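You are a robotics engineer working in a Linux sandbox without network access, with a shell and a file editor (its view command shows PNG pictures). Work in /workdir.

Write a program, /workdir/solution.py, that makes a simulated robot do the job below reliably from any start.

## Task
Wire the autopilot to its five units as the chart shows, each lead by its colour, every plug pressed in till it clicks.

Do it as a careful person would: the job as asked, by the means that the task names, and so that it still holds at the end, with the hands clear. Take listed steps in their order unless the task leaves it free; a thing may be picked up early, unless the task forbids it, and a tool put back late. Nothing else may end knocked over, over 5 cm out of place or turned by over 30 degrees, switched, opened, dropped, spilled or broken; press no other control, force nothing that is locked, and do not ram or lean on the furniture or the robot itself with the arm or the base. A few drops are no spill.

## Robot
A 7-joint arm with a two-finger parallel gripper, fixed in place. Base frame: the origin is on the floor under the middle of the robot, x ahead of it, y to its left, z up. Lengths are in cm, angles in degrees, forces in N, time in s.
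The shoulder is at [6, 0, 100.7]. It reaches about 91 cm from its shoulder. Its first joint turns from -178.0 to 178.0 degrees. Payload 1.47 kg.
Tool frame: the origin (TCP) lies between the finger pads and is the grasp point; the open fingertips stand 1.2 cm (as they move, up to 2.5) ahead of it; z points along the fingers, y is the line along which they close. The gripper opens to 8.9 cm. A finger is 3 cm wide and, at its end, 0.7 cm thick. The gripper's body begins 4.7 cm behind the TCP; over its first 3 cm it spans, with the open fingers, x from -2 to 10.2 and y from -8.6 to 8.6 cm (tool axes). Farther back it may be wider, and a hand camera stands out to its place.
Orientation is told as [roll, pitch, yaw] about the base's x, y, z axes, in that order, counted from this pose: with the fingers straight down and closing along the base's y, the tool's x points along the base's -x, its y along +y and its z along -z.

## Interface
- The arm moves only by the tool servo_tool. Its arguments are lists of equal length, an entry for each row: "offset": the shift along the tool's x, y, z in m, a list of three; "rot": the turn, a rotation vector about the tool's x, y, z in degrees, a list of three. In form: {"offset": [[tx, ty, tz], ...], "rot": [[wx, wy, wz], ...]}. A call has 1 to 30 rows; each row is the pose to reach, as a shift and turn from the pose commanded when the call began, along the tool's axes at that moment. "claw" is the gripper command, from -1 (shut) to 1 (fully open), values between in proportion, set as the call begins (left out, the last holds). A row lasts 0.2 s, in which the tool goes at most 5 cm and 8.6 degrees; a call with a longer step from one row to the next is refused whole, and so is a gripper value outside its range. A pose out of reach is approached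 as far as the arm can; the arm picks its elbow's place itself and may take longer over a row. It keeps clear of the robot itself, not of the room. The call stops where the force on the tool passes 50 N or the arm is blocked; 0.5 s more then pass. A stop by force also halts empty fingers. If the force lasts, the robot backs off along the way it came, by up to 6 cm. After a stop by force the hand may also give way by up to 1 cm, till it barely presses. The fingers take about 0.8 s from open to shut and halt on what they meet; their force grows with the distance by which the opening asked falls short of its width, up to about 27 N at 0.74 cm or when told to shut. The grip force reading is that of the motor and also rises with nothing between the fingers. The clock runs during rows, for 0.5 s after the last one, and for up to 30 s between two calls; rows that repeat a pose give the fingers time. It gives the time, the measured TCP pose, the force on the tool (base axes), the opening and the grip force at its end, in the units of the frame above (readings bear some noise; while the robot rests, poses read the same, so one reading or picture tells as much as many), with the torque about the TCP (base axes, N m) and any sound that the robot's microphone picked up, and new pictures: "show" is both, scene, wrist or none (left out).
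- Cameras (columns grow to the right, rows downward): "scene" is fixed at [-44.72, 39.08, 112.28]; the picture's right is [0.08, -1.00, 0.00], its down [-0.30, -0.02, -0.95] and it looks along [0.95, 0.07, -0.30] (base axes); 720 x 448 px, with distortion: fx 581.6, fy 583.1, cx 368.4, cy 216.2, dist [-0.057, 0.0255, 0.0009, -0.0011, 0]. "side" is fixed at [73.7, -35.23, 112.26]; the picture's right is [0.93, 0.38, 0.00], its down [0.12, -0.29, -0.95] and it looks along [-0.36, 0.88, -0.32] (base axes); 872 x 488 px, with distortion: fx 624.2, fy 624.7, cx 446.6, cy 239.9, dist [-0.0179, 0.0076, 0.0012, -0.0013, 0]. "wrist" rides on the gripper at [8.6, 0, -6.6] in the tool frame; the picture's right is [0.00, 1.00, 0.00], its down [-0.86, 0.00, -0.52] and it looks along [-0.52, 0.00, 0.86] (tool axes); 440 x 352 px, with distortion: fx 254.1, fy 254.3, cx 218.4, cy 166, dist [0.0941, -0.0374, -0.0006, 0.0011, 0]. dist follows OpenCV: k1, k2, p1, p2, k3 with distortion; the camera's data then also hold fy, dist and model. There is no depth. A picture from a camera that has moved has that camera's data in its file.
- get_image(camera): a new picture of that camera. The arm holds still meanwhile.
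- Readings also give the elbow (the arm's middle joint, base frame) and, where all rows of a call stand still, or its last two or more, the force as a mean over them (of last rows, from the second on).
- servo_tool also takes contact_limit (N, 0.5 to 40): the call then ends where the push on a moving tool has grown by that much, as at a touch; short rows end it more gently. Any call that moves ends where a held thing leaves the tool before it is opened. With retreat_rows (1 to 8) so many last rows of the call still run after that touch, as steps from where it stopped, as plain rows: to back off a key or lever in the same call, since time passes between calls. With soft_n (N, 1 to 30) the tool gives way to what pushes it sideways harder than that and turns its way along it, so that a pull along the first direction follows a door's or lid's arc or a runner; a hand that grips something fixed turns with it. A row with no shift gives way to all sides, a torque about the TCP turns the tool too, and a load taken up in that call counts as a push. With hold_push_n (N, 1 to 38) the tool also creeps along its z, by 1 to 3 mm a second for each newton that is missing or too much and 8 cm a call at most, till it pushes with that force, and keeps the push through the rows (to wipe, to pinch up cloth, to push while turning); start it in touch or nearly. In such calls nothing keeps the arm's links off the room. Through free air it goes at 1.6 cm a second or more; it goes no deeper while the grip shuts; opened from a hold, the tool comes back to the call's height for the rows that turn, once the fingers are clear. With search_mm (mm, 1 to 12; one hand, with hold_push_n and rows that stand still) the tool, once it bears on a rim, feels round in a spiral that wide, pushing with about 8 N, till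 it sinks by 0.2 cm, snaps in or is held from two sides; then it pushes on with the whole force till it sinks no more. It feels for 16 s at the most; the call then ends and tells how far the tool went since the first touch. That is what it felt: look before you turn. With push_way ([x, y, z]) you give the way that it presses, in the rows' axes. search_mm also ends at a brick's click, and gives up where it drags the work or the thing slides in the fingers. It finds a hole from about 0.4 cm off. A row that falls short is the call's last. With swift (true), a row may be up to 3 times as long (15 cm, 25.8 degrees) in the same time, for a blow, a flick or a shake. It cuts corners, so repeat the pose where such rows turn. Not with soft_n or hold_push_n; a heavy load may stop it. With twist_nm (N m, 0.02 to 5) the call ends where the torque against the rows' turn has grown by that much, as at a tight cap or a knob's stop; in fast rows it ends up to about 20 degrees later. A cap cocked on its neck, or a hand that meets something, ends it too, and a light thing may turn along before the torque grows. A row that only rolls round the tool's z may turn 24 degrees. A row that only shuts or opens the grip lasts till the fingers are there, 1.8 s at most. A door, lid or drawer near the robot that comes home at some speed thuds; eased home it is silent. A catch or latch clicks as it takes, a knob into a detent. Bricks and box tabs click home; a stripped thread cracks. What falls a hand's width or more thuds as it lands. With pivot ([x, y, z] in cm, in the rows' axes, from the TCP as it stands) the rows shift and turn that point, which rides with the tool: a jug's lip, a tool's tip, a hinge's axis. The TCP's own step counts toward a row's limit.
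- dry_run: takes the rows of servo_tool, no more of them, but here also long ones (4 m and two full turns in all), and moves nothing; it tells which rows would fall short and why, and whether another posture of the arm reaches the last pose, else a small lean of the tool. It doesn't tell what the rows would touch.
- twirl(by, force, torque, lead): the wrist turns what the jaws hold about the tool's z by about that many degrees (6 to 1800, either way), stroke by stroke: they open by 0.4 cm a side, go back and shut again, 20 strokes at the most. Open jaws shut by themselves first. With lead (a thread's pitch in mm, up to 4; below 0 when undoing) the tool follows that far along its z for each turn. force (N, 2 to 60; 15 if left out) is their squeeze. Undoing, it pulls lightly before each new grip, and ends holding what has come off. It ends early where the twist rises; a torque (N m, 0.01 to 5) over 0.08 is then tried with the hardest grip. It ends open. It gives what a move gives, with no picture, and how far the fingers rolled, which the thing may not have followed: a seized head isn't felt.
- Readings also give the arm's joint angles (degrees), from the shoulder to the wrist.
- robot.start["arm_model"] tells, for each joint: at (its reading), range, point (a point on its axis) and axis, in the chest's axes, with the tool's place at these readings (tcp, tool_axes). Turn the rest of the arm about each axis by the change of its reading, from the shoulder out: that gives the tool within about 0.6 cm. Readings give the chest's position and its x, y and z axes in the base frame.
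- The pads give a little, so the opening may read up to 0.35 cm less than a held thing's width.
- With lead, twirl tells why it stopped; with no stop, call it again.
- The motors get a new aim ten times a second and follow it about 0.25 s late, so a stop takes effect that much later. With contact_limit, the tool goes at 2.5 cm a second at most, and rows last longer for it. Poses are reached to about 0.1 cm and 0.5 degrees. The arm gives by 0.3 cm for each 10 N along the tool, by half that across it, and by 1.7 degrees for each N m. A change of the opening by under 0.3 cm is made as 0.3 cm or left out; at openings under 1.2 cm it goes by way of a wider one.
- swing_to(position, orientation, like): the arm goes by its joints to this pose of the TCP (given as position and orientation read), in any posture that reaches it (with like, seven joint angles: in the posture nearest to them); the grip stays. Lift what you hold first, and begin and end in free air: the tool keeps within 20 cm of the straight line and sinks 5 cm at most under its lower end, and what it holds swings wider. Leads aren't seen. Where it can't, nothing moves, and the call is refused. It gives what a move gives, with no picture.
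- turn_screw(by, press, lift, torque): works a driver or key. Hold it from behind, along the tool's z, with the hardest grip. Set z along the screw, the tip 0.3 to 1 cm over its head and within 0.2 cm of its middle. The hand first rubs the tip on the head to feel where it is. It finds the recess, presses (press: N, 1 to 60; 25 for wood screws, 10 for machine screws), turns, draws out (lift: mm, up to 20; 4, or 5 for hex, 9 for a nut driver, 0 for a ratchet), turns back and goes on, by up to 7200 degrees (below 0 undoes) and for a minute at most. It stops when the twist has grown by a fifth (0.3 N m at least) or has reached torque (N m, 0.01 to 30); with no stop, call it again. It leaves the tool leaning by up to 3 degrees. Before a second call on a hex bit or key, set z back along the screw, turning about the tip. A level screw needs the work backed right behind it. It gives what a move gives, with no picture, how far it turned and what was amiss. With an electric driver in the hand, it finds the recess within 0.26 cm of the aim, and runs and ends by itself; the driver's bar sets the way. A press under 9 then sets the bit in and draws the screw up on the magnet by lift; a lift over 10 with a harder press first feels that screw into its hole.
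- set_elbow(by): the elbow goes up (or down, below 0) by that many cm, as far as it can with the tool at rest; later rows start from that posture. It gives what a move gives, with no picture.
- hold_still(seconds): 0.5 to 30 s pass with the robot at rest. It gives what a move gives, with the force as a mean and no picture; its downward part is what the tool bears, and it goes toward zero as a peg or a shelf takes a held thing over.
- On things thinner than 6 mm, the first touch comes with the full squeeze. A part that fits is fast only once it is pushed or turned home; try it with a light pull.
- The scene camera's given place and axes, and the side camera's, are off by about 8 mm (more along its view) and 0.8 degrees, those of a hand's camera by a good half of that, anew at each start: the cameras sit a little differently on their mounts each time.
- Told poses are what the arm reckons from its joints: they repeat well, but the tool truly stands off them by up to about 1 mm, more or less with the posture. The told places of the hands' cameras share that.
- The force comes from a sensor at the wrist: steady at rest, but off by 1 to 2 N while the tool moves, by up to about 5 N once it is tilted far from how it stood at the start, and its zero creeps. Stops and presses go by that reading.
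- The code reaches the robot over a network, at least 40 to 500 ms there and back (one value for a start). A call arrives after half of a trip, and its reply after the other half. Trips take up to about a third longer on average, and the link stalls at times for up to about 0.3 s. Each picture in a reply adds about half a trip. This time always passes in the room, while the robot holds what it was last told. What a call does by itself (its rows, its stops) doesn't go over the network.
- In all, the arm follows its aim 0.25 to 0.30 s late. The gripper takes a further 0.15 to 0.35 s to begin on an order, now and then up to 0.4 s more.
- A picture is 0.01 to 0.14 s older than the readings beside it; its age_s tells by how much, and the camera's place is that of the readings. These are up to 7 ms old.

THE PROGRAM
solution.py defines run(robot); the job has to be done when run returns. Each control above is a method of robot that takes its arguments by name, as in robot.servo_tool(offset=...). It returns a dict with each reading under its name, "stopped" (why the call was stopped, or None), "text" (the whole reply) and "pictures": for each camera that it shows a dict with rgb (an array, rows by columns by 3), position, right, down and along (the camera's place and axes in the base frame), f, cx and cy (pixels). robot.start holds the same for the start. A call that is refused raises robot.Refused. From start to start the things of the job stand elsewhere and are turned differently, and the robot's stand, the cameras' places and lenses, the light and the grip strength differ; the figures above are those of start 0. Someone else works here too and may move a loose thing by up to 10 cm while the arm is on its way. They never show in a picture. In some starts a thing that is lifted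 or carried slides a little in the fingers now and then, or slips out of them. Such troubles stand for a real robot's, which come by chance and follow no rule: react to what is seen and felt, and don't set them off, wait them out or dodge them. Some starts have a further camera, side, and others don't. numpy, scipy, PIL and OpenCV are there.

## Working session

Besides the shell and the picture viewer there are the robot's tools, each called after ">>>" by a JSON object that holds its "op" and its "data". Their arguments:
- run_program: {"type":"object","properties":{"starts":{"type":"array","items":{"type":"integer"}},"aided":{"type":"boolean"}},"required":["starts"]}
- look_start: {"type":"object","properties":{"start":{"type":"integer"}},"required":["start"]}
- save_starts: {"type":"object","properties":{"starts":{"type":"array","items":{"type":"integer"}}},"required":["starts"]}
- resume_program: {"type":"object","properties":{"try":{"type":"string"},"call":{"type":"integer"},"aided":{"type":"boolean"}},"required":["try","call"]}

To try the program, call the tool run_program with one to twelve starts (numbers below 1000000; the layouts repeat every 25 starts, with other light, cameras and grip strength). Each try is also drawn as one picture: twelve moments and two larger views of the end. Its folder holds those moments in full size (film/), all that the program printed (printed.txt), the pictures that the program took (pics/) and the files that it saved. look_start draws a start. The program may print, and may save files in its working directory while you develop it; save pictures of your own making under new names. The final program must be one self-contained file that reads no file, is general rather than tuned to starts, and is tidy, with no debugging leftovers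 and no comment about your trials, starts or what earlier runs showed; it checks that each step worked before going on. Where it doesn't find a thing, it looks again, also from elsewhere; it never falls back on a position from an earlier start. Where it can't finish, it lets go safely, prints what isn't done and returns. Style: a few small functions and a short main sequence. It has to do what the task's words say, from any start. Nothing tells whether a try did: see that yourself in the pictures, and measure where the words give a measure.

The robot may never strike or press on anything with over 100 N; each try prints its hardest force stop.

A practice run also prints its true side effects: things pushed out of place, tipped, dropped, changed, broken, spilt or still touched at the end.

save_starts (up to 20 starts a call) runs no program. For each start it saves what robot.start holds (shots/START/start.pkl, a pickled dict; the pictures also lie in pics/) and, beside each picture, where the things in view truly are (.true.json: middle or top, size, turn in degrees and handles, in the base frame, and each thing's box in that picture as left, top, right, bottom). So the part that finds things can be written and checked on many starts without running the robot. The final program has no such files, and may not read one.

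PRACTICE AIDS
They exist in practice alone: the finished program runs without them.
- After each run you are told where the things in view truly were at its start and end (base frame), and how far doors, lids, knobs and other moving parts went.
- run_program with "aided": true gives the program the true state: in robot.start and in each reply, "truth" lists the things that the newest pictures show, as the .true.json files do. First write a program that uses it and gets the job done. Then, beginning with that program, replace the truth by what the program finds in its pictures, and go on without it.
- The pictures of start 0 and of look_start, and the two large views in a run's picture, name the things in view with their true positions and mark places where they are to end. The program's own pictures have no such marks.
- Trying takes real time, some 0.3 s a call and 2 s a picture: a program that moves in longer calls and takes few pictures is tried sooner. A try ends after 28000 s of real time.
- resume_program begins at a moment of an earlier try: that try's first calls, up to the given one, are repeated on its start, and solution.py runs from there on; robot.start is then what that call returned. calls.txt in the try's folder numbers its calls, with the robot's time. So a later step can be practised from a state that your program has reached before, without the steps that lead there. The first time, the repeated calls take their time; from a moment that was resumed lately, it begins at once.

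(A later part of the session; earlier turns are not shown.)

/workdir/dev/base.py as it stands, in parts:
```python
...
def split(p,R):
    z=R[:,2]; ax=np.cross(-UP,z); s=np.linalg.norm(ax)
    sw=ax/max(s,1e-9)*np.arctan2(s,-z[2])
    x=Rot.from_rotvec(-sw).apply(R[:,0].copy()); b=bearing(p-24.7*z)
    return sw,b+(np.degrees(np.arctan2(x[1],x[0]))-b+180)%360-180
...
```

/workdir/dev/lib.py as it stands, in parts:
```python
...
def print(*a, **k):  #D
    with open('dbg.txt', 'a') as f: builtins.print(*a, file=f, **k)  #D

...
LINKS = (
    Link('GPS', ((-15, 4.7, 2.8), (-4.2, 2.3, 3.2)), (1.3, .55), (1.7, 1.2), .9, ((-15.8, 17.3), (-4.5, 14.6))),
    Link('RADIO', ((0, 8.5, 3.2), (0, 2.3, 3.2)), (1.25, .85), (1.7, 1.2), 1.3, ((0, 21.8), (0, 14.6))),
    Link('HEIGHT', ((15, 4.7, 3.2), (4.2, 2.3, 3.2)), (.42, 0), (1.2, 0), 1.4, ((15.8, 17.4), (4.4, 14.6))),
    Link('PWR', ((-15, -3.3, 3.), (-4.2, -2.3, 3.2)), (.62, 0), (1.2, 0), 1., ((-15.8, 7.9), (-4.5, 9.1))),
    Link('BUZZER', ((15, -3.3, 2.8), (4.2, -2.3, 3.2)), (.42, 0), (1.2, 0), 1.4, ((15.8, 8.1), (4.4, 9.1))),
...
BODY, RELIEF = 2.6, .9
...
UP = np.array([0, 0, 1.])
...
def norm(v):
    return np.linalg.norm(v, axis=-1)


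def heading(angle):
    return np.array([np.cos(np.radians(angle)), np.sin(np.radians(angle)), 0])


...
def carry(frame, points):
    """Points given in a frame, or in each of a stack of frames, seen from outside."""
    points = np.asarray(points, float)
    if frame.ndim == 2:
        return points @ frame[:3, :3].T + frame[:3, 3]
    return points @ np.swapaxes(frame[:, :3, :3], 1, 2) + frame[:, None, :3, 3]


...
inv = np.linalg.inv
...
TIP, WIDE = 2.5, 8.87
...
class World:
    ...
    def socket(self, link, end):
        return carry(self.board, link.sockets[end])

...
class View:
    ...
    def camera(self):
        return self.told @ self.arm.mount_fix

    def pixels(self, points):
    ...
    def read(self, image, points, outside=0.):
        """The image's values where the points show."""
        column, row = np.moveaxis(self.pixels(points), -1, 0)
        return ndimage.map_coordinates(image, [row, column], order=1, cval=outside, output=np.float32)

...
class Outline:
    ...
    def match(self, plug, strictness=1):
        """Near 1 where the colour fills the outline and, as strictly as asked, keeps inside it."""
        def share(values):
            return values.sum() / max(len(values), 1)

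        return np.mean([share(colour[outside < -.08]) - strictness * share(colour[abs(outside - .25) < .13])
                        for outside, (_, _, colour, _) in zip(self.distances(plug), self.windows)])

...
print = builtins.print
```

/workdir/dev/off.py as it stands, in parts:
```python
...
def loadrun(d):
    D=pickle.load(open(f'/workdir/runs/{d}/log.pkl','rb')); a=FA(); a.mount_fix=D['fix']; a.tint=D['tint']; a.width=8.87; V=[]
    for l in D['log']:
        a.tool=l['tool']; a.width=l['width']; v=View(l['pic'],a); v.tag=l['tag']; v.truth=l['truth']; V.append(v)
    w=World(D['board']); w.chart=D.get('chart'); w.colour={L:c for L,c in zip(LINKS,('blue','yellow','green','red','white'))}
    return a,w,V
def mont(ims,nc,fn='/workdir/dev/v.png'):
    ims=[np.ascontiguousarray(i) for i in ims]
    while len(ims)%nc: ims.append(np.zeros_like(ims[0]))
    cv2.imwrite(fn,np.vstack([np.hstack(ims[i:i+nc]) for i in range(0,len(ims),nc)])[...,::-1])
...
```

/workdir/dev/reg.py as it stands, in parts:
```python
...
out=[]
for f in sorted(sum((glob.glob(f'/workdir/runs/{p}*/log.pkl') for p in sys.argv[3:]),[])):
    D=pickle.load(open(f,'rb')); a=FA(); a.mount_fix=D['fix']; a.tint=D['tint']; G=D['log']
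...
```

View /workdir/dev/v.png

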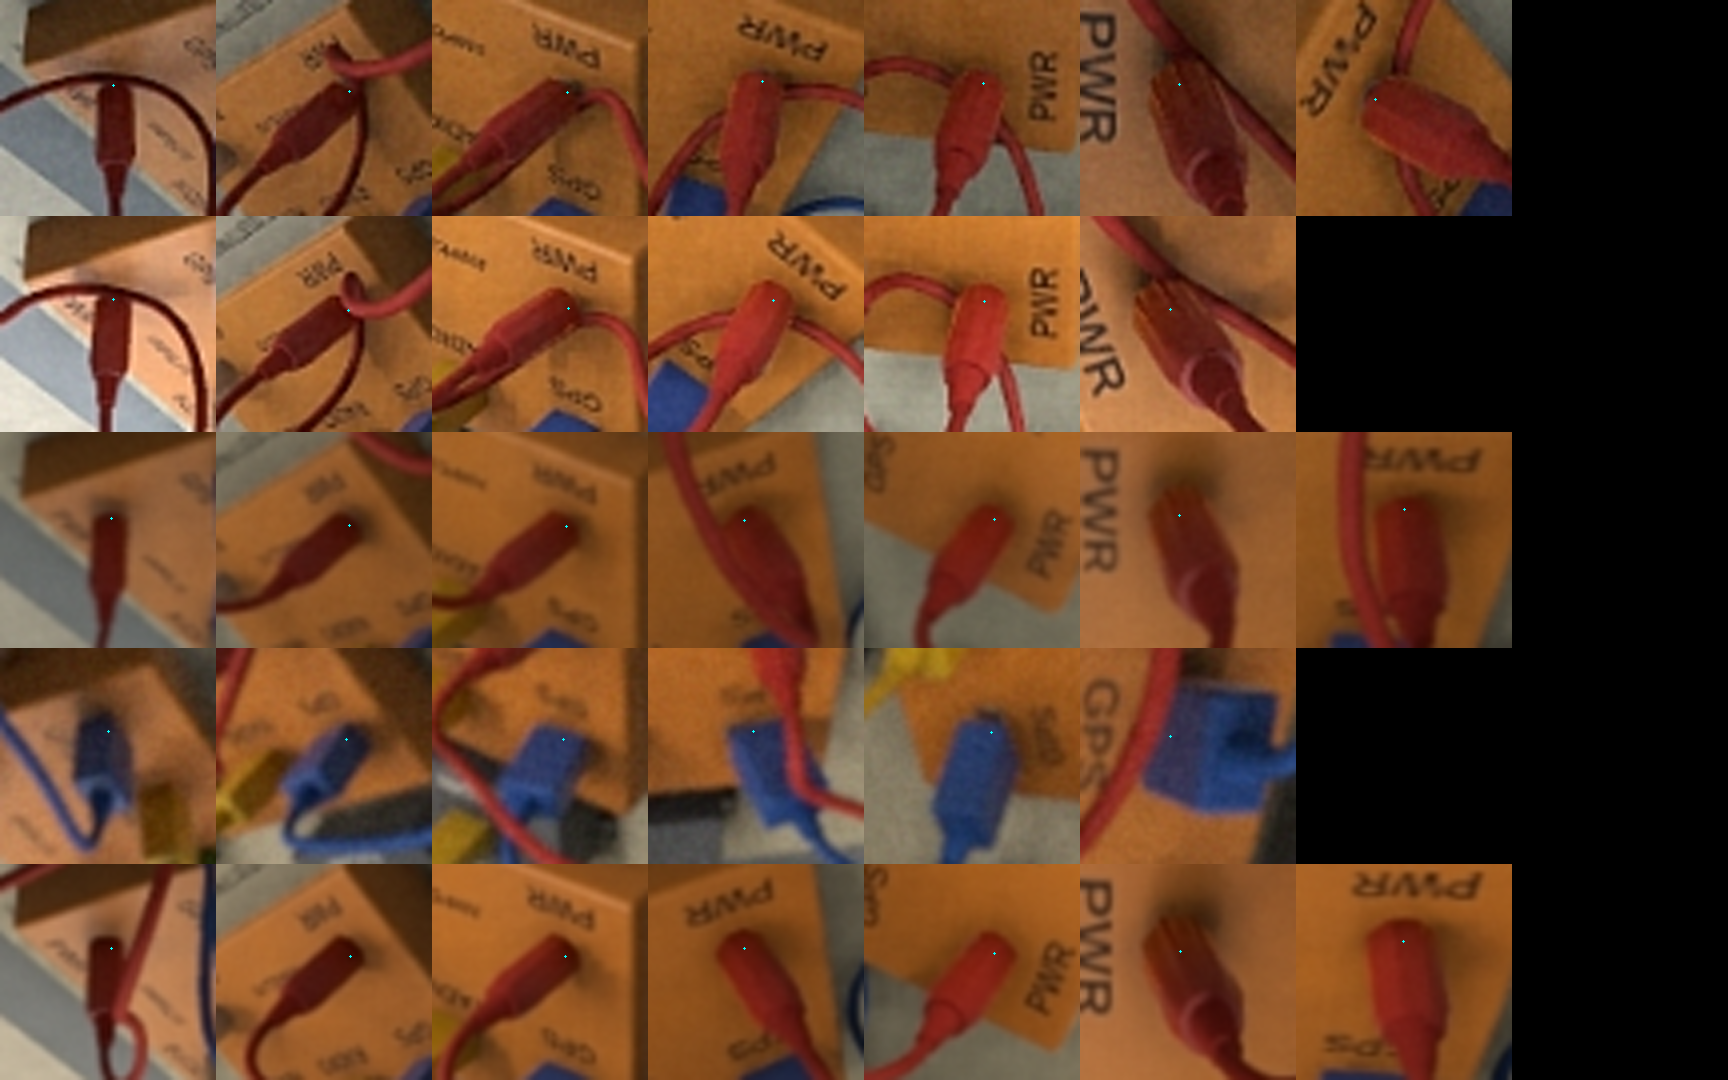

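```bash
cd /workdir/dev; cat > t53.py <<'EOF'
from off import *
import sys,os
ims=[]
for d in sorted(sum((glob.glob(f'/workdir/runs/{p}*') for p in sys.argv[3:]),[])):
    a,w,V=loadrun(os.path.basename(d)); L=LINKS[int(sys.argv[1])]; end=int(sys.argv[2]); s=w.socket(L,end)
    for i,v in enumerate(V):
        if v.tag=='hover' and norm(carry(v.tool,TIP*UP)[:2]-s[:2])<2.3:
            u=v.pixels(s).astype(int); h=90
            im=np.pad(v.rgb,((h,h),(h,h),(0,0)))[u[1]:u[1]+2*h,u[0]:u[0]+2*h].copy()
            p=(v.pixels(s+.15*UP+np.array([heading(k) for k in range(0,360,20)])*.8)-u+h)
            for q in p: cv2.circle(im,tuple(q.astype(int)),1,(0,255,255),-1)
            cv2.putText(im,f'{d[-12:-9]} {d[-3:]} {i}',(2,12),0,.45,(255,255,255),1)
            ims.append(im)
mont(ims,9)
EOF
python3 t53.py 3 1 045 046 048
```

```text
(no output)
```

View /workdir/dev/v.png

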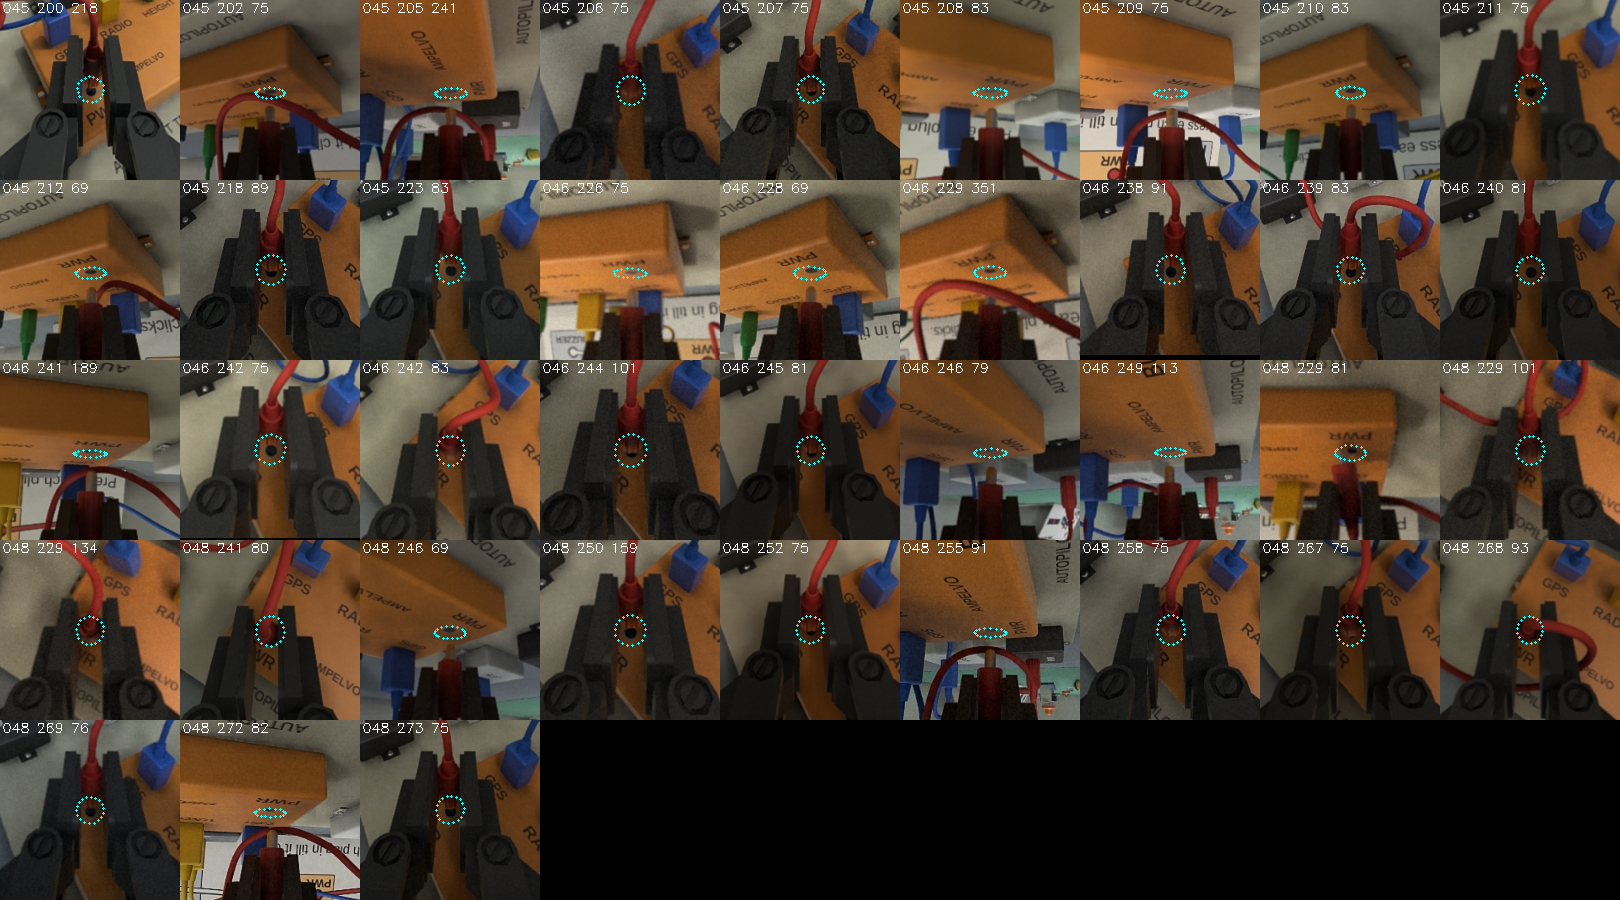

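```bash
cd /workdir/dev; cat > t53.py <<'EOF'
from off import *
import sys,os
ims=[]; n=0
for d in sorted(sum((glob.glob(f'/workdir/runs/{p}*') for p in sys.argv[1:]),[])):
  a,w,V=loadrun(os.path.basename(d))
  for li,L in enumerate(LINKS):
   for end in (0,1):
    s=w.socket(L,end)
    for i,v in enumerate(V):
        if v.tag=='hover' and norm(carry(v.tool,TIP*UP)[:2]-s[:2])<2.3 and v.camera[2,2]>-.5 and li!=3:
            u=v.pixels(s).astype(int); h=60
            im=np.pad(v.rgb,((h,h),(h,h),(0,0)))[u[1]+20:u[1]+2*h+20,u[0]:u[0]+2*h].copy()
            cv2.putText(im,f'{d[-3:]} {"bygrw"[li]}{end}',(2,12),0,.45,(255,255,255),1)
            ims.append((end,li,n,im)); n+=1
mont([x[3] for x in sorted(ims,key=lambda x:x[:3]) if x[0]==1],14)
print(len(ims))
EOF
python3 t53.py 045 046 048
```

```text
129
```

View /workdir/dev/v.png

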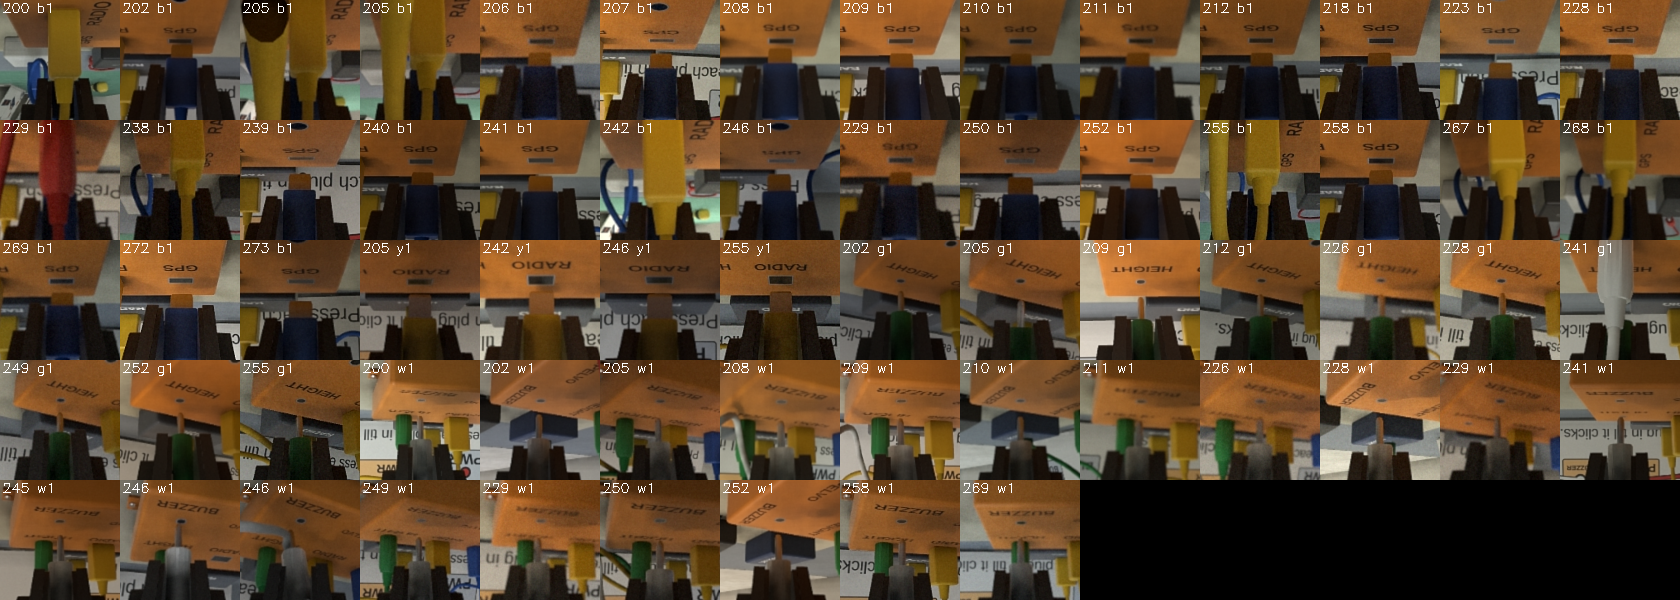

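```bash
cd /workdir/dev; cat > t54.py <<'EOF'
import glob,re,sys,collections
S=collections.defaultdict(lambda:collections.Counter()); rows=[]
for f in sorted(sum((glob.glob(f'/workdir/runs/{p}*/dbg.txt') for p in sys.argv[1:]),[])):
    for b in re.split(r'\n(?=\w+ [01] plan)',open(f).read()):
        m=re.match(r'(\w+) ([01]) plan',b); t=re.search(r'then c(\d+) g\d+ a(-?\d+)([AB])',b)
        if not m or not t: continue
        k=(m[1],m[2],t[3]); S[k]['n']+=1
        S[k]['noclick']+='did not click' in b; S[k]['rise']+='rise stopped' in b; S[k]['regrip']+='press 25' in b; S[k]['slip']+='left the tool' in b
        S[k]['pop']+='HEARD pop' in b
        if k[:2]==('red','1') or 'did not click' in b: rows.append((f[14:26],k,t[1],t[2],(re.search(r'wind.*',b) or [''])[0],re.search(r'at\[.*?dip\S+',b)[0],'NOCLICK'*('did not click' in b)))
for k in sorted(S): print(k,dict(+S[k]))
for r in sorted(rows,key=lambda r:r[1]): print(r[0][:3],r[0][-3:],r[1][0][0]+r[1][1]+r[1][2],*r[2:])
EOF
python3 t54.py 045 046 048
```

```text
('blue', '0', 'A') {'n': 19, 'pop': 1}
('blue', '0', 'B') {'n': 20, 'pop': 2}
('blue', '1', 'A') {'n': 6}
('blue', '1', 'B') {'n': 32, 'noclick': 1, 'rise': 1, 'regrip': 3, 'slip': 1}
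('green', '0', 'A') {'n': 43, 'noclick': 2, 'regrip': 1, 'slip': 7, 'pop': 2}
('green', '0', 'B') {'n': 12, 'noclick': 4, 'slip': 1, 'pop': 4}
('green', '1', 'A') {'n': 29, 'noclick': 2, 'regrip': 1, 'slip': 1}
('green', '1', 'B') {'n': 10, 'noclick': 1, 'rise': 1, 'regrip': 1}
('red', '0', 'A') {'n': 38, 'noclick': 1, 'regrip': 1, 'slip': 1}
('red', '0', 'B') {'n': 3, 'noclick': 1, 'pop': 1}
('red', '1', 'A') {'n': 23, 'noclick': 2, 'rise': 1, 'pop': 1}
('red', '1', 'B') {'n': 17, 'noclick': 1, 'regrip': 1, 'slip': 1}
('white', '0', 'A') {'n': 42, 'slip': 4, 'pop': 2}
('white', '0', 'B') {'n': 5, 'slip': 2, 'pop': 3}
('white', '1', 'A') {'n': 23, 'noclick': 3, 'regrip': 2, 'pop': 1}
('white', '1', 'B') {'n': 20, 'noclick': 2, 'rise': 1, 'regrip': 1, 'slip': 1, 'pop': 2}
('yellow', '0', 'A') {'n': 15, 'noclick': 1, 'pop': 2}
('yellow', '0', 'B') {'n': 31, 'noclick': 1, 'regrip': 1, 'slip': 1, 'pop': 4}
('yellow', '1', 'A') {'n': 38, 'noclick': 4, 'regrip': 4}
('yellow', '1', 'B') {'n': 4, 'pop': 1}
045 205 b1B 9 45 wind 99.0 [ 8. 13.] 17.0 at[-28  19] y137 dip1 NOCLICK
046 229 g0A 30 19  at[24  7] y-171 dip0 NOCLICK
046 229 g0A 28 14  at[34  7] y13 dip0 NOCLICK
046 229 g0B 9 60  at[15  5] y109 dip85 NOCLICK
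046 229 g0B 17 60  at[22  9] y135 dip-0 NOCLICK
046 229 g0B 4 60  at[15  5] y0 dip90 NOCLICK
046 229 g0B 15 55  at[20  2] y68 dip23 NOCLICK
045 200 g1A 13 23 wind 122.0 [-32. 122.] 16.0 at[31 11] y-4 dip-0 NOCLICK
046 244 g1A 9 19 wind 107.0 [-37. 107.] 15.0 at[30  8] y-16 dip0 NOCLICK
045 205 g1B 6 55 wind 107.0 [-11. 107.] 15.0 at[24  6] y1 dip24 NOCLICK
046 239 r0A 7 14  at[-30  -4] y-75 dip-0 NOCLICK
048 268 r0B 3 60 wind 85.0 [-60.  85.] 13.0 at[-15  -3] y0 dip90 NOCLICK
045 200 r1A 11 14 wind 125.0 [  26. -125.] 18.0 at[-29  11] y154 dip-0 
045 206 r1A 6 28 wind 88.0 [ 26. -35.] 14.0 at[-30   0] y-172 dip12 
045 207 r1A 9 23 wind 121.0 [ 42. -50.] 16.0 at[-29   6] y180 dip12 
045 211 r1A 6 14 wind 110.0 [ 44. -35.] 15.0 at[-30   1] y-160 dip0 
045 218 r1A 8 23 wind 120.0 [ 42. -50.] 15.0 at[-28   6] y179 dip14 
045 223 r1A 9 14 wind 129.0 [-27. -35.] 19.0 at[-30   8] y119 dip-0 
046 238 r1A 11 14 wind 129.0 [ -5. -35.] 18.0 at[-29   4] y148 dip-0 
046 239 r1A 18 14 wind 148.0 [ 39. -35.] 18.0 at[-30   9] y173 dip-0 
046 240 r1A 8 14 wind 131.0 [  9. -35.] 20.0 at[-34   8] y157 dip-0 
046 242 r1A 11 14 wind 137.0 [ 37. -35.] 16.0 at[-29   6] y176 dip0 NOCLICK
046 242 r1A 10 35 wind 130.0 [-28. -50.] 19.0 at[-24   9] y103 dip12 
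046 244 r1A 7 23 wind 116.0 [ 37. -50.] 16.0 at[-30   6] y178 dip10 
046 245 r1A 6 23 wind 92.0 [ 26. -35.] 14.0 at[-30   0] y-172 dip12 
048 229 r1A 7 35 wind 77.0 [-77. -65.] 12.0 at[-3 -3] y-59 dip18 NOCLICK
048 229 r1A 9 43 wind 65.0 [ 56. -65.] 14.0 at[-24  -3] y-142 dip38 
048 241 r1A 5 43 wind 89.0 [ 16. -65.] 15.0 at[-29   6] y160 dip18 
048 250 r1A 11 19 wind 116.0 [ 27. -50.] 18.0 at[-32   6] y172 dip-0 
048 252 r1A 9 23 wind 127.0 [ 42. -35.] 15.0 at[-29   5] y-178 dip11 
048 258 r1A 5 35 wind 98.0 [ 19. -50.] 14.0 at[-29   5] y164 dip17 
048 267 r1A 6 35 wind 107.0 [ 14. -50.] 15.0 at[-30   7] y156 dip16 
048 268 r1A 6 43 wind 106.0 [ 39. -65.] 14.0 at[-25   5] y170 dip21 
048 269 r1A 7 14 wind 130.0 [ 34. -35.] 16.0 at[-30   6] y177 dip0 
048 273 r1A 8 14 wind 128.0 [-28. -35.] 19.0 at[-29   9] y118 dip-0 
045 202 r1B 7 50 wind 125.0 [  44. -125.] 16.0 at[-28   5] y-178 dip20 
045 205 r1B 12 45 wind 140.0 [ 36. -20.] 13.0 at[-24   4] y166 dip23 
045 208 r1B 5 45 wind 97.0 [ 40. -65.] 16.0 at[-29   6] y179 dip22 
045 209 r1B 5 45 wind 97.0 [ 43. -65.] 15.0 at[-28   5] y-178 dip20 
045 210 r1B 7 55 wind 125.0 [  20. -125.] 16.0 at[-28   5] y164 dip23 
045 212 r1B 6 55 wind 125.0 [  18. -125.] 16.0 at[-29   5] y162 dip20 
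046 226 r1B 7 45 wind 110.0 [  26. -110.] 15.0 at[-30   0] y-174 dip14 
046 228 r1B 6 55 wind 125.0 [  17. -125.] 16.0 at[-29   5] y161 dip19 
046 229 r1B 34 50 wind 125.0 [  38. -125.] 16.0 at[-29   7] y174 dip26 
046 241 r1B 6 45 wind 93.0 [ 45. -80.] 15.0 at[-28   6] y-180 dip18 
046 246 r1B 8 45 wind 123.0 [ 35. -35.] 15.0 at[-28   6] y172 dip11 
046 249 r1B 16 45 wind 148.0 [ 42. -20.] 13.0 at[-24   5] y170 dip24 
048 229 r1B 5 45 wind 102.0 [ 40. -65.] 15.0 at[-28   6] y177 dip26 
048 229 r1B 6 60 wind 108.0 [ 70. -95.] 15.0 at[-24   5] y-168 dip30 NOCLICK
048 246 r1B 6 55 wind 99.0 [ 14. -50.] 15.0 at[-29   6] y156 dip17 
048 255 r1B 9 45 wind 131.0 [ 34. -20.] 13.0 at[-25   5] y168 dip20 
048 272 r1B 4 45 wind 90.0 [ 42. -80.] 16.0 at[-29   6] y178 dip19 
046 244 w1A 0 35 wind 110.0 [110. 110.] 13.0 at[ 4 -2] y0 dip90 NOCLICK
048 269 w1A 7 14 wind 125.0 [-30. 125.] 19.0 at[35  3] y-9 dip0 NOCLICK
048 269 w1A 41 14 wind 176.0 [ 0. 95.] 19.0 at[25  9] y52 dip0 NOCLICK
046 246 w1B 4 60 wind 110.0 [-13. 110.] 20.0 at[35  8] y17 dip23 NOCLICK
048 269 w1B 6 45 wind 115.0 [ 8. 95.] 15.0 at[25  9] y57 dip7 NOCLICK
048 250 y0A 23 43  at[-23   9] y52 dip12 NOCLICK
045 210 y0B 27 50  at[-21  17] y28 dip-5 NOCLICK
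045 208 y1A 24 28 wind 43.0 [-32.  -0.] 12.0 at[-1  1] y-118 dip0 NOCLICK
046 238 y1A 38 14 wind 99.0 [-37.  -0.] 13.0 at[-2  3] y-124 dip0 NOCLICK
046 238 y1A 15 43 wind 91.0 [-64.  90.] 19.0 at[-1  2] y-133 dip4 NOCLICK
046 241 y1A 19 14 wind 48.0 [-48.  -0.] 7.0 at[0 2] y-114 dip-0 NOCLICK
```

```bash
cd /workdir/dev; sed -n 70,86p ../runs/048_start269/dbg.txt | cut -c1-200; sed -n '120,$p' ../runs/048_start269/dbg.txt | cut -c1-200; python3 - <<'EOF'
from off import *
a,w,V=loadrun('048_start269')
I=[i for i,v in enumerate(V) if v.tag in('hover','failed') and 86<i<112]; print([(i,V[i].tag) for i in I])
mont([V[i].rgb for i in I]+[V[94].rgb,V[102].rgb],4)
EOF
```

```text
   then c21 g1 a14A b1 w1.2 at[30 -5] y-164 dip0 roll-0 rest[31 -1] y-45
   hover 1.18 true[-0.05  0.15  0.12] tilt 2 vs 0
   felt [ 0.06 -0.8 ]
   press 22 True [-0.03 -0.03 -0.79] 0.25
white 1 plan c8 g0 a14A b1 w1.2 at[35  3] y-9 dip0 roll0 move none t 1049.8 n 88
   ready 0.83 0.88 [-0.   -0.01 -0.03] true[-0.   -0.06 -0.18] tilt 90 vs 90
   grip 1.1 [-0.02  0.03  0.01] true[ 0.   -0.04 -0.18] tilt 90 vs 90
   then c7 g0 a14A b1 w1.2 at[35  3] y-9 dip0 roll0
   wind 125.0 [-30. 125.] 19.0
   hover 1.1 true[-0.09  0.12  0.  ] tilt 1 vs 0
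   felt [-0.03 -0.17]
   press 22 False [-0.13 -0.11 -1.11] -0.15
   press 25 False [-0.16 -0.27 -1.27] 0.01
   felt [-0.03 -0.17]
   failed true[-0.3   0.08 -0.22] tilt 1 vs 3
  TROUBLE the plug did not click t 1119.5
   put c9 g0 a14A b1 w1.2 at[35  3] y-9 dip0 roll0 rest[25  9] y50
white 0 plan c8 g3 a55B b-1 w1.2 at[14 -9] y-11 dip16 roll0 rest[31  6] y68 move none t 1599.9 n 112
   ready 0.94 0.98 [ 0.   -0.05 -0.13] true[-0.26 -0.01  0.04] tilt 72 vs 74
   blocked [ 0.03 -0.18 -0.86]
  TROUBLE something is in the way of the fingers t 1626.3
white 0 plan c6 g0 a14A b-1 w1.2 at[14 -9] y-12 dip16 roll0 rest[31 -1] y119 move none t 1659.0 n 118
   ready 0.86 0.87 [-0.   -0.09 -0.08] true[-0.28 -0.02 -0.01] tilt 72 vs 74
   grip 1.18 [ 0.01  0.01 -0.16] true[-0.28 -0.03 -0.01] tilt 72 vs 74
   then c5 g0 a14A b-1 w1.2 at[14 -9] y-10 dip16 roll-0 rest[25  9] y106
   hover 1.18 true[-0.29  0.09  0.05] tilt 2 vs 0
   felt [ 0.05  0.03  0.02  0.04  0.03 -0.   -0.1   0.05  0.02  0.03  0.04  0.05  0.08  0.05  0.05 -0.11 -0.77]
   press 22 True [ 0.   -0.04 -0.68] 0.1
white 1 plan c7 g0 a14A b-1 w1.2 at[27 10] y66 dip0 roll-0 move none t 1842.3 n 125
   ready 0.87 0.87 [-0.   -0.02  0.19] true[-0.   -0.23 -0.28] tilt 90 vs 90
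   grip 1.1 [ 0.02 -0.02  0.  ] true[-0.   -0.15 -0.31] tilt 90 vs 90
   then c6 g0 a14A b-1 w1.2 at[27 11] y67 dip0 roll-0
   wind 125.0 [ 22. 125.] 17.0
   hover 1.1 true[-0.04  0.1  -0.2 ] tilt 1 vs 0
   felt [-0.29 -1.12]
   press 22 True [-0.05 -0.09 -0.66] 0.09
   lifts 10 b0 5/0.12/0.23 b1 7/0.12/0.21 g0 5/0.10/0.16 g1 8/0.06/0.22 r0 5/0.08/0.17 r1 6/0.08/0.20 w0 5/0.04/0.21 w1 8/0.02/0.16 y0 6/0.10/0.17 y1 10/0.08/0.12
All five leads are wired.
t 2008.5
[(90, 'hover'), (91, 'failed'), (98, 'hover'), (99, 'failed'), (106, 'hover'), (107, 'failed')]
```

View /workdir/dev/v.png

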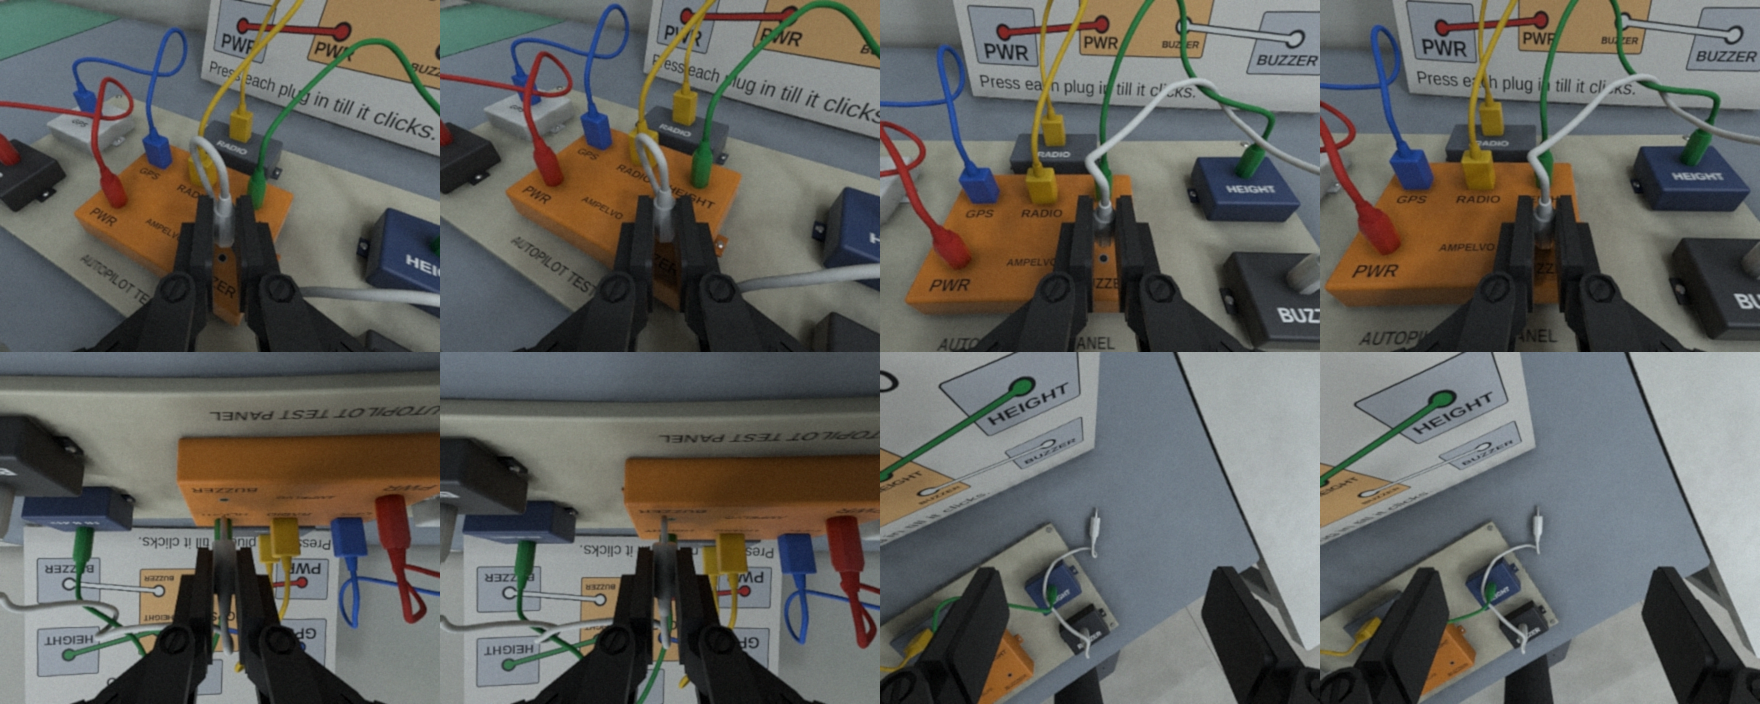

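```bash
cd /workdir; sed -n '/^red 1/,$p' runs/048_start229/dbg.txt | cut -c1-190 | head -64; grep -h "HEARD" runs/04[568]*/dbg.txt | awk '{$NF="";print}' | sort | uniq -c
```

```text
red 1 plan c5 g0 a45B b-1 w1.2 at[-28   6] y177 dip26 roll-0 move none t 816.3 n 73
   ready 0.98 0.99 [ 0.    0.07 -0.03] true[ 0.13 -0.    0.06] tilt 66 vs 64
   grip 1.2 [0.02 0.02 0.01] true[ 0.12 -0.02  0.06] tilt 66 vs 64
   then c5 g0 a45B b-1 w1.2 at[-28   6] y177 dip26 roll0
   wind 102.0 [ 40. -65.] 15.0
  TROUBLE the arm was stopped: the held thing left the tool; the commanded pose is now the measured one t 837.2
red 1 plan c6 g0 a60B b-1 w1.2 at[-24   5] y-168 dip30 roll-0 move none t 862.8 n 79
   ready 0.95 0.98 [ 0.   -0.01  0.06] true[ 0.1  -0.01  0.01] tilt 62 vs 60
   grip 1.2 [-0.04 -0.04  0.04] true[ 0.2  -0.31  0.8 ] tilt 82 vs 60
   then c6 g0 a60B b-1 w1.2 at[-24   5] y-167 dip30 roll-0
   wind 108.0 [ 70. -95.] 15.0
   hover 1.15 true[ 0.27 -0.22  0.92] tilt 24 vs 0
   felt [0.54 0.35]
   press 22 False [ 0.23  0.29 -0.61] -0.2
   felt [0.54 0.35]
   failed true[ 0.46 -0.24  0.66] tilt 66 vs 1
  TROUBLE the plug did not click t 912.7
red 1 plan c8 g2 a35A b1 w1.2 at[-3 -3] y-59 dip18 roll0 move none t 1000.6 n 99
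   ready 0.59 0.95 [ 0.    0.03 -1.  ] true[-0.04 -0.06  1.05] tilt 66 vs 72
   grip 1.15 [-0.05  0.03  0.01] true[-0.23  0.03  0.12] tilt 79 vs 72
   then c7 g2 a35A b1 w1.2 at[-3 -3] y-59 dip18 roll0
   wind 77.0 [-77. -65.] 12.0
   hover 1.12 true[0.13 0.01 0.02] tilt 19 vs 0
   felt [-0.1  -0.09 -0.11 -0.08 -0.1  -0.11 -0.1  -0.11 -0.11 -0.11 -0.23]
   press 22 False [-0.09  0.12 -0.09] -0.79
   felt [-0.1  -0.09 -0.11 -0.08 -0.1  -0.11 -0.1  -0.11 -0.11 -0.11 -0.23 -0.23 -0.23 -0.23 -0.19 -0.15 -0.14 -0.12 -0.13 -0.13 -0.13 -0.13 -0.14]
   failed true[ 0.13 -0.04 -0.02] tilt 20 vs 1
  TROUBLE the plug did not click t 1142.1
   put c7 g2 a35A b1 w1.2 at[-3 -3] y-59 dip18 roll0 rest[-31   6] y150
   wind 90.0 [-65.  -0.] 16.0
   HEARD pop 1157.0
   HEARD thud 1175.3
  HOLE r0 1
red 1 plan none move c14 g12 a0B b-1 w1.2 at[-22   5] y141 dip0 roll-0 rest[-33   3] y160 t 1192.5 n 107
   ready 0.74 0.97 [-0.    0.06 -0.11] true[ 0.09 -0.12  0.21] tilt 83 vs 90
   grip 1.12 [ 0.13  0.11 -0.32] true[ 0.07 -0.05  0.2 ] tilt 82 vs 90
   put c14 g12 a0B b-1 w1.2 at[-22   5] y141 dip0 roll-0 rest[-33   3] y160
   wind 35.0 [35. -0.] 17.0
  UNPLUG red 0
red 0 plan c8 g0 a60B b0 w1.2 at[-15  -3] y0 dip90 roll0 rest[-31   6] y-26 move none t 1240.5 n 109
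   grip 0.0 [ 0.01  0.03 -0.02] true[ 5.6  -0.03 -0.79] tilt 47 vs 0
  TROUBLE the grip missed the plug t 1270.1
red 0 plan c13 g2 a19A b1 w1.2 at[-16   2] y-49 dip42 roll0 rest[-31   6] y-1 move none t 1302.8 n 114
   ready 0.9 0.95 [-0.   -0.08 -0.11] true[-0.13  0.11  0.07] tilt 47 vs 48
   grip 0.92 [ 0.01  0.04 -0.06] true[-0.51  0.07  0.4 ] tilt 47 vs 48
  TROUBLE the grip missed the plug t 1334.1
  TEASE c2 g0 a-20B b-1 w1.2 at[-27   8] y177 dip9 roll-0 rest[-32  -1] y147 120
   pinch 0.25
red 0 plan c12 g0 a14A b-1 w1.2 at[-19  -7] y-2 dip0 roll0 rest[-31  -1] y140 move none t 1433.0 n 125
   ready 0.91 0.96 [ 0.    0.01 -0.05] true[-0.01  0.02  0.13] tilt 85 vs 90
   grip 1.15 [0.01 0.   0.03] true[-0.01 -0.04  0.06] tilt 85 vs 90
   then c12 g0 a14A b-1 w1.2 at[-19  -7] y-2 dip0 roll0 rest[-31  -1] y-131
   hover 1.12 true[ 0.01 -0.04  0.06] tilt 4 vs 0
   felt [ 0.02 -0.03  0.03 -0.04 -0.3 ]
   press 22 False [-0.11  0.09 -0.31] -0.36
   press 25 True [-0.05  0.12 -0.9 ] 0.23
red 1 plan c9 g0 a43A b-1 w1.2 at[-24  -3] y-142 dip38 roll-0 move none t 1557.5 n 132
   ready 0.85 0.93 [-0.   -0.03 -0.14] true[0.07 0.09 0.17] tilt 54 vs 52
   grip 1.15 [ 0.03  0.03 -0.01] true[0.06 0.03 0.16] tilt 53 vs 52
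   then c9 g0 a43A b-1 w1.2 at[-24  -3] y-142 dip38 roll0
   wind 65.0 [ 56. -65.] 14.0
   hover 1.15 true[0.03 0.06 0.13] tilt 2 vs 0
   felt [ 0.12 -0.2 ]
   press 22 True [-0.01 -0.01 -0.69] 0.01
     25 HEARD pop 
      1 HEARD pop, pop, thud, thud 
     14 HEARD thud 
```

```bash
cd /workdir/dev; python3 - <<'EOF'
from off import *
a,w,V=loadrun('048_start229')
for i in list(range(98,112))+[len(V)-12,len(V)-3]:
    o=[]
    for nm,L,e in (('blue',0,1),('red',3,0)):
        s=w.socket(LINKS[L],e)+UP*(BODY-LINKS[L].pin)/2
        T=sorted([t for t in V[i].truth if t['name']==nm+' plug'],key=lambda t:norm(t['centre']-s))
        if T: o.append(f"{nm} {(inv(w.board)[:3,:3]@(T[0]['centre']-s)).round(2)} {T[0]['tilt']}")
    print(i,V[i].tag,*o)
vs=[V[i] for i in (101,102,103,104,105,106)]+[v for v in V if v.tag=='inspect'][1:3]
ims=[]
for v in vs:
    u=v.pixels(w.socket(LINKS[0],1)+UP).astype(int).clip(0,(439,351)); h=70
    ims.append(cv2.resize(np.pad(v.rgb,((h,h),(h,h),(0,0)))[u[1]:u[1]+2*h,u[0]:u[0]+2*h],None,fx=2.6,fy=2.6,interpolation=cv2.INTER_CUBIC))
mont(ims,4)
EOF
```

```text
98 locate blue [-0.09 -0.05  0.04] 1 red [-0.03  0.03 -0.01] 0
99 ready blue [-0.09 -0.05  0.04] 1 red [-0.03  0.03 -0.01] 0
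100 grip blue [-0.09 -0.05  0.04] 1 red [-0.03  0.03 -0.01] 1
101 hover blue [-0.09 -0.05  0.04] 1 red [-0.03  0.03 -0.01] 1
102 failed blue [-0.01  0.02  0.04] 0 red [-0.03  0.03 -0.01] 1
103 locate blue [-0.37 -0.05  0.24] 15 red [ 3.64  7.25 -1.31] 15
104 locate blue [-0.37 -0.05  0.24] 15 red [ 3.64  7.25 -1.31] 15
105 locate blue [-0.37 -0.05  0.24] 15 red [ 3.64  7.25 -1.31] 15
106 locate blue [-0.37 -0.05  0.24] 15 red [ 3.64  7.25 -1.31] 15
107 ready blue [-0.37 -0.05  0.24] 14 red [ 3.64  6.96 -1.31] 14
108 grip blue [-0.37 -0.05  0.24] 14 red [ 3.57  6.75 -1.31] 13
109 grip blue [-0.37 -0.05  0.24] 15 red [-1.45  5.41  0.79] 47
110 locate blue [-0.37 -0.05  0.24] 15 red [-1.45  5.41  0.79] 47
111 locate blue [-0.37 -0.05  0.24] 15 red [-1.45  5.41  0.79] 47
161 done blue [-0.37 -0.05  0.24] 14 red [-0.03  0.03 -0.01] 1
170 inspect blue [-0.37 -0.05  0.24] 14 red [-0.03  0.03 -0.01] 1
```

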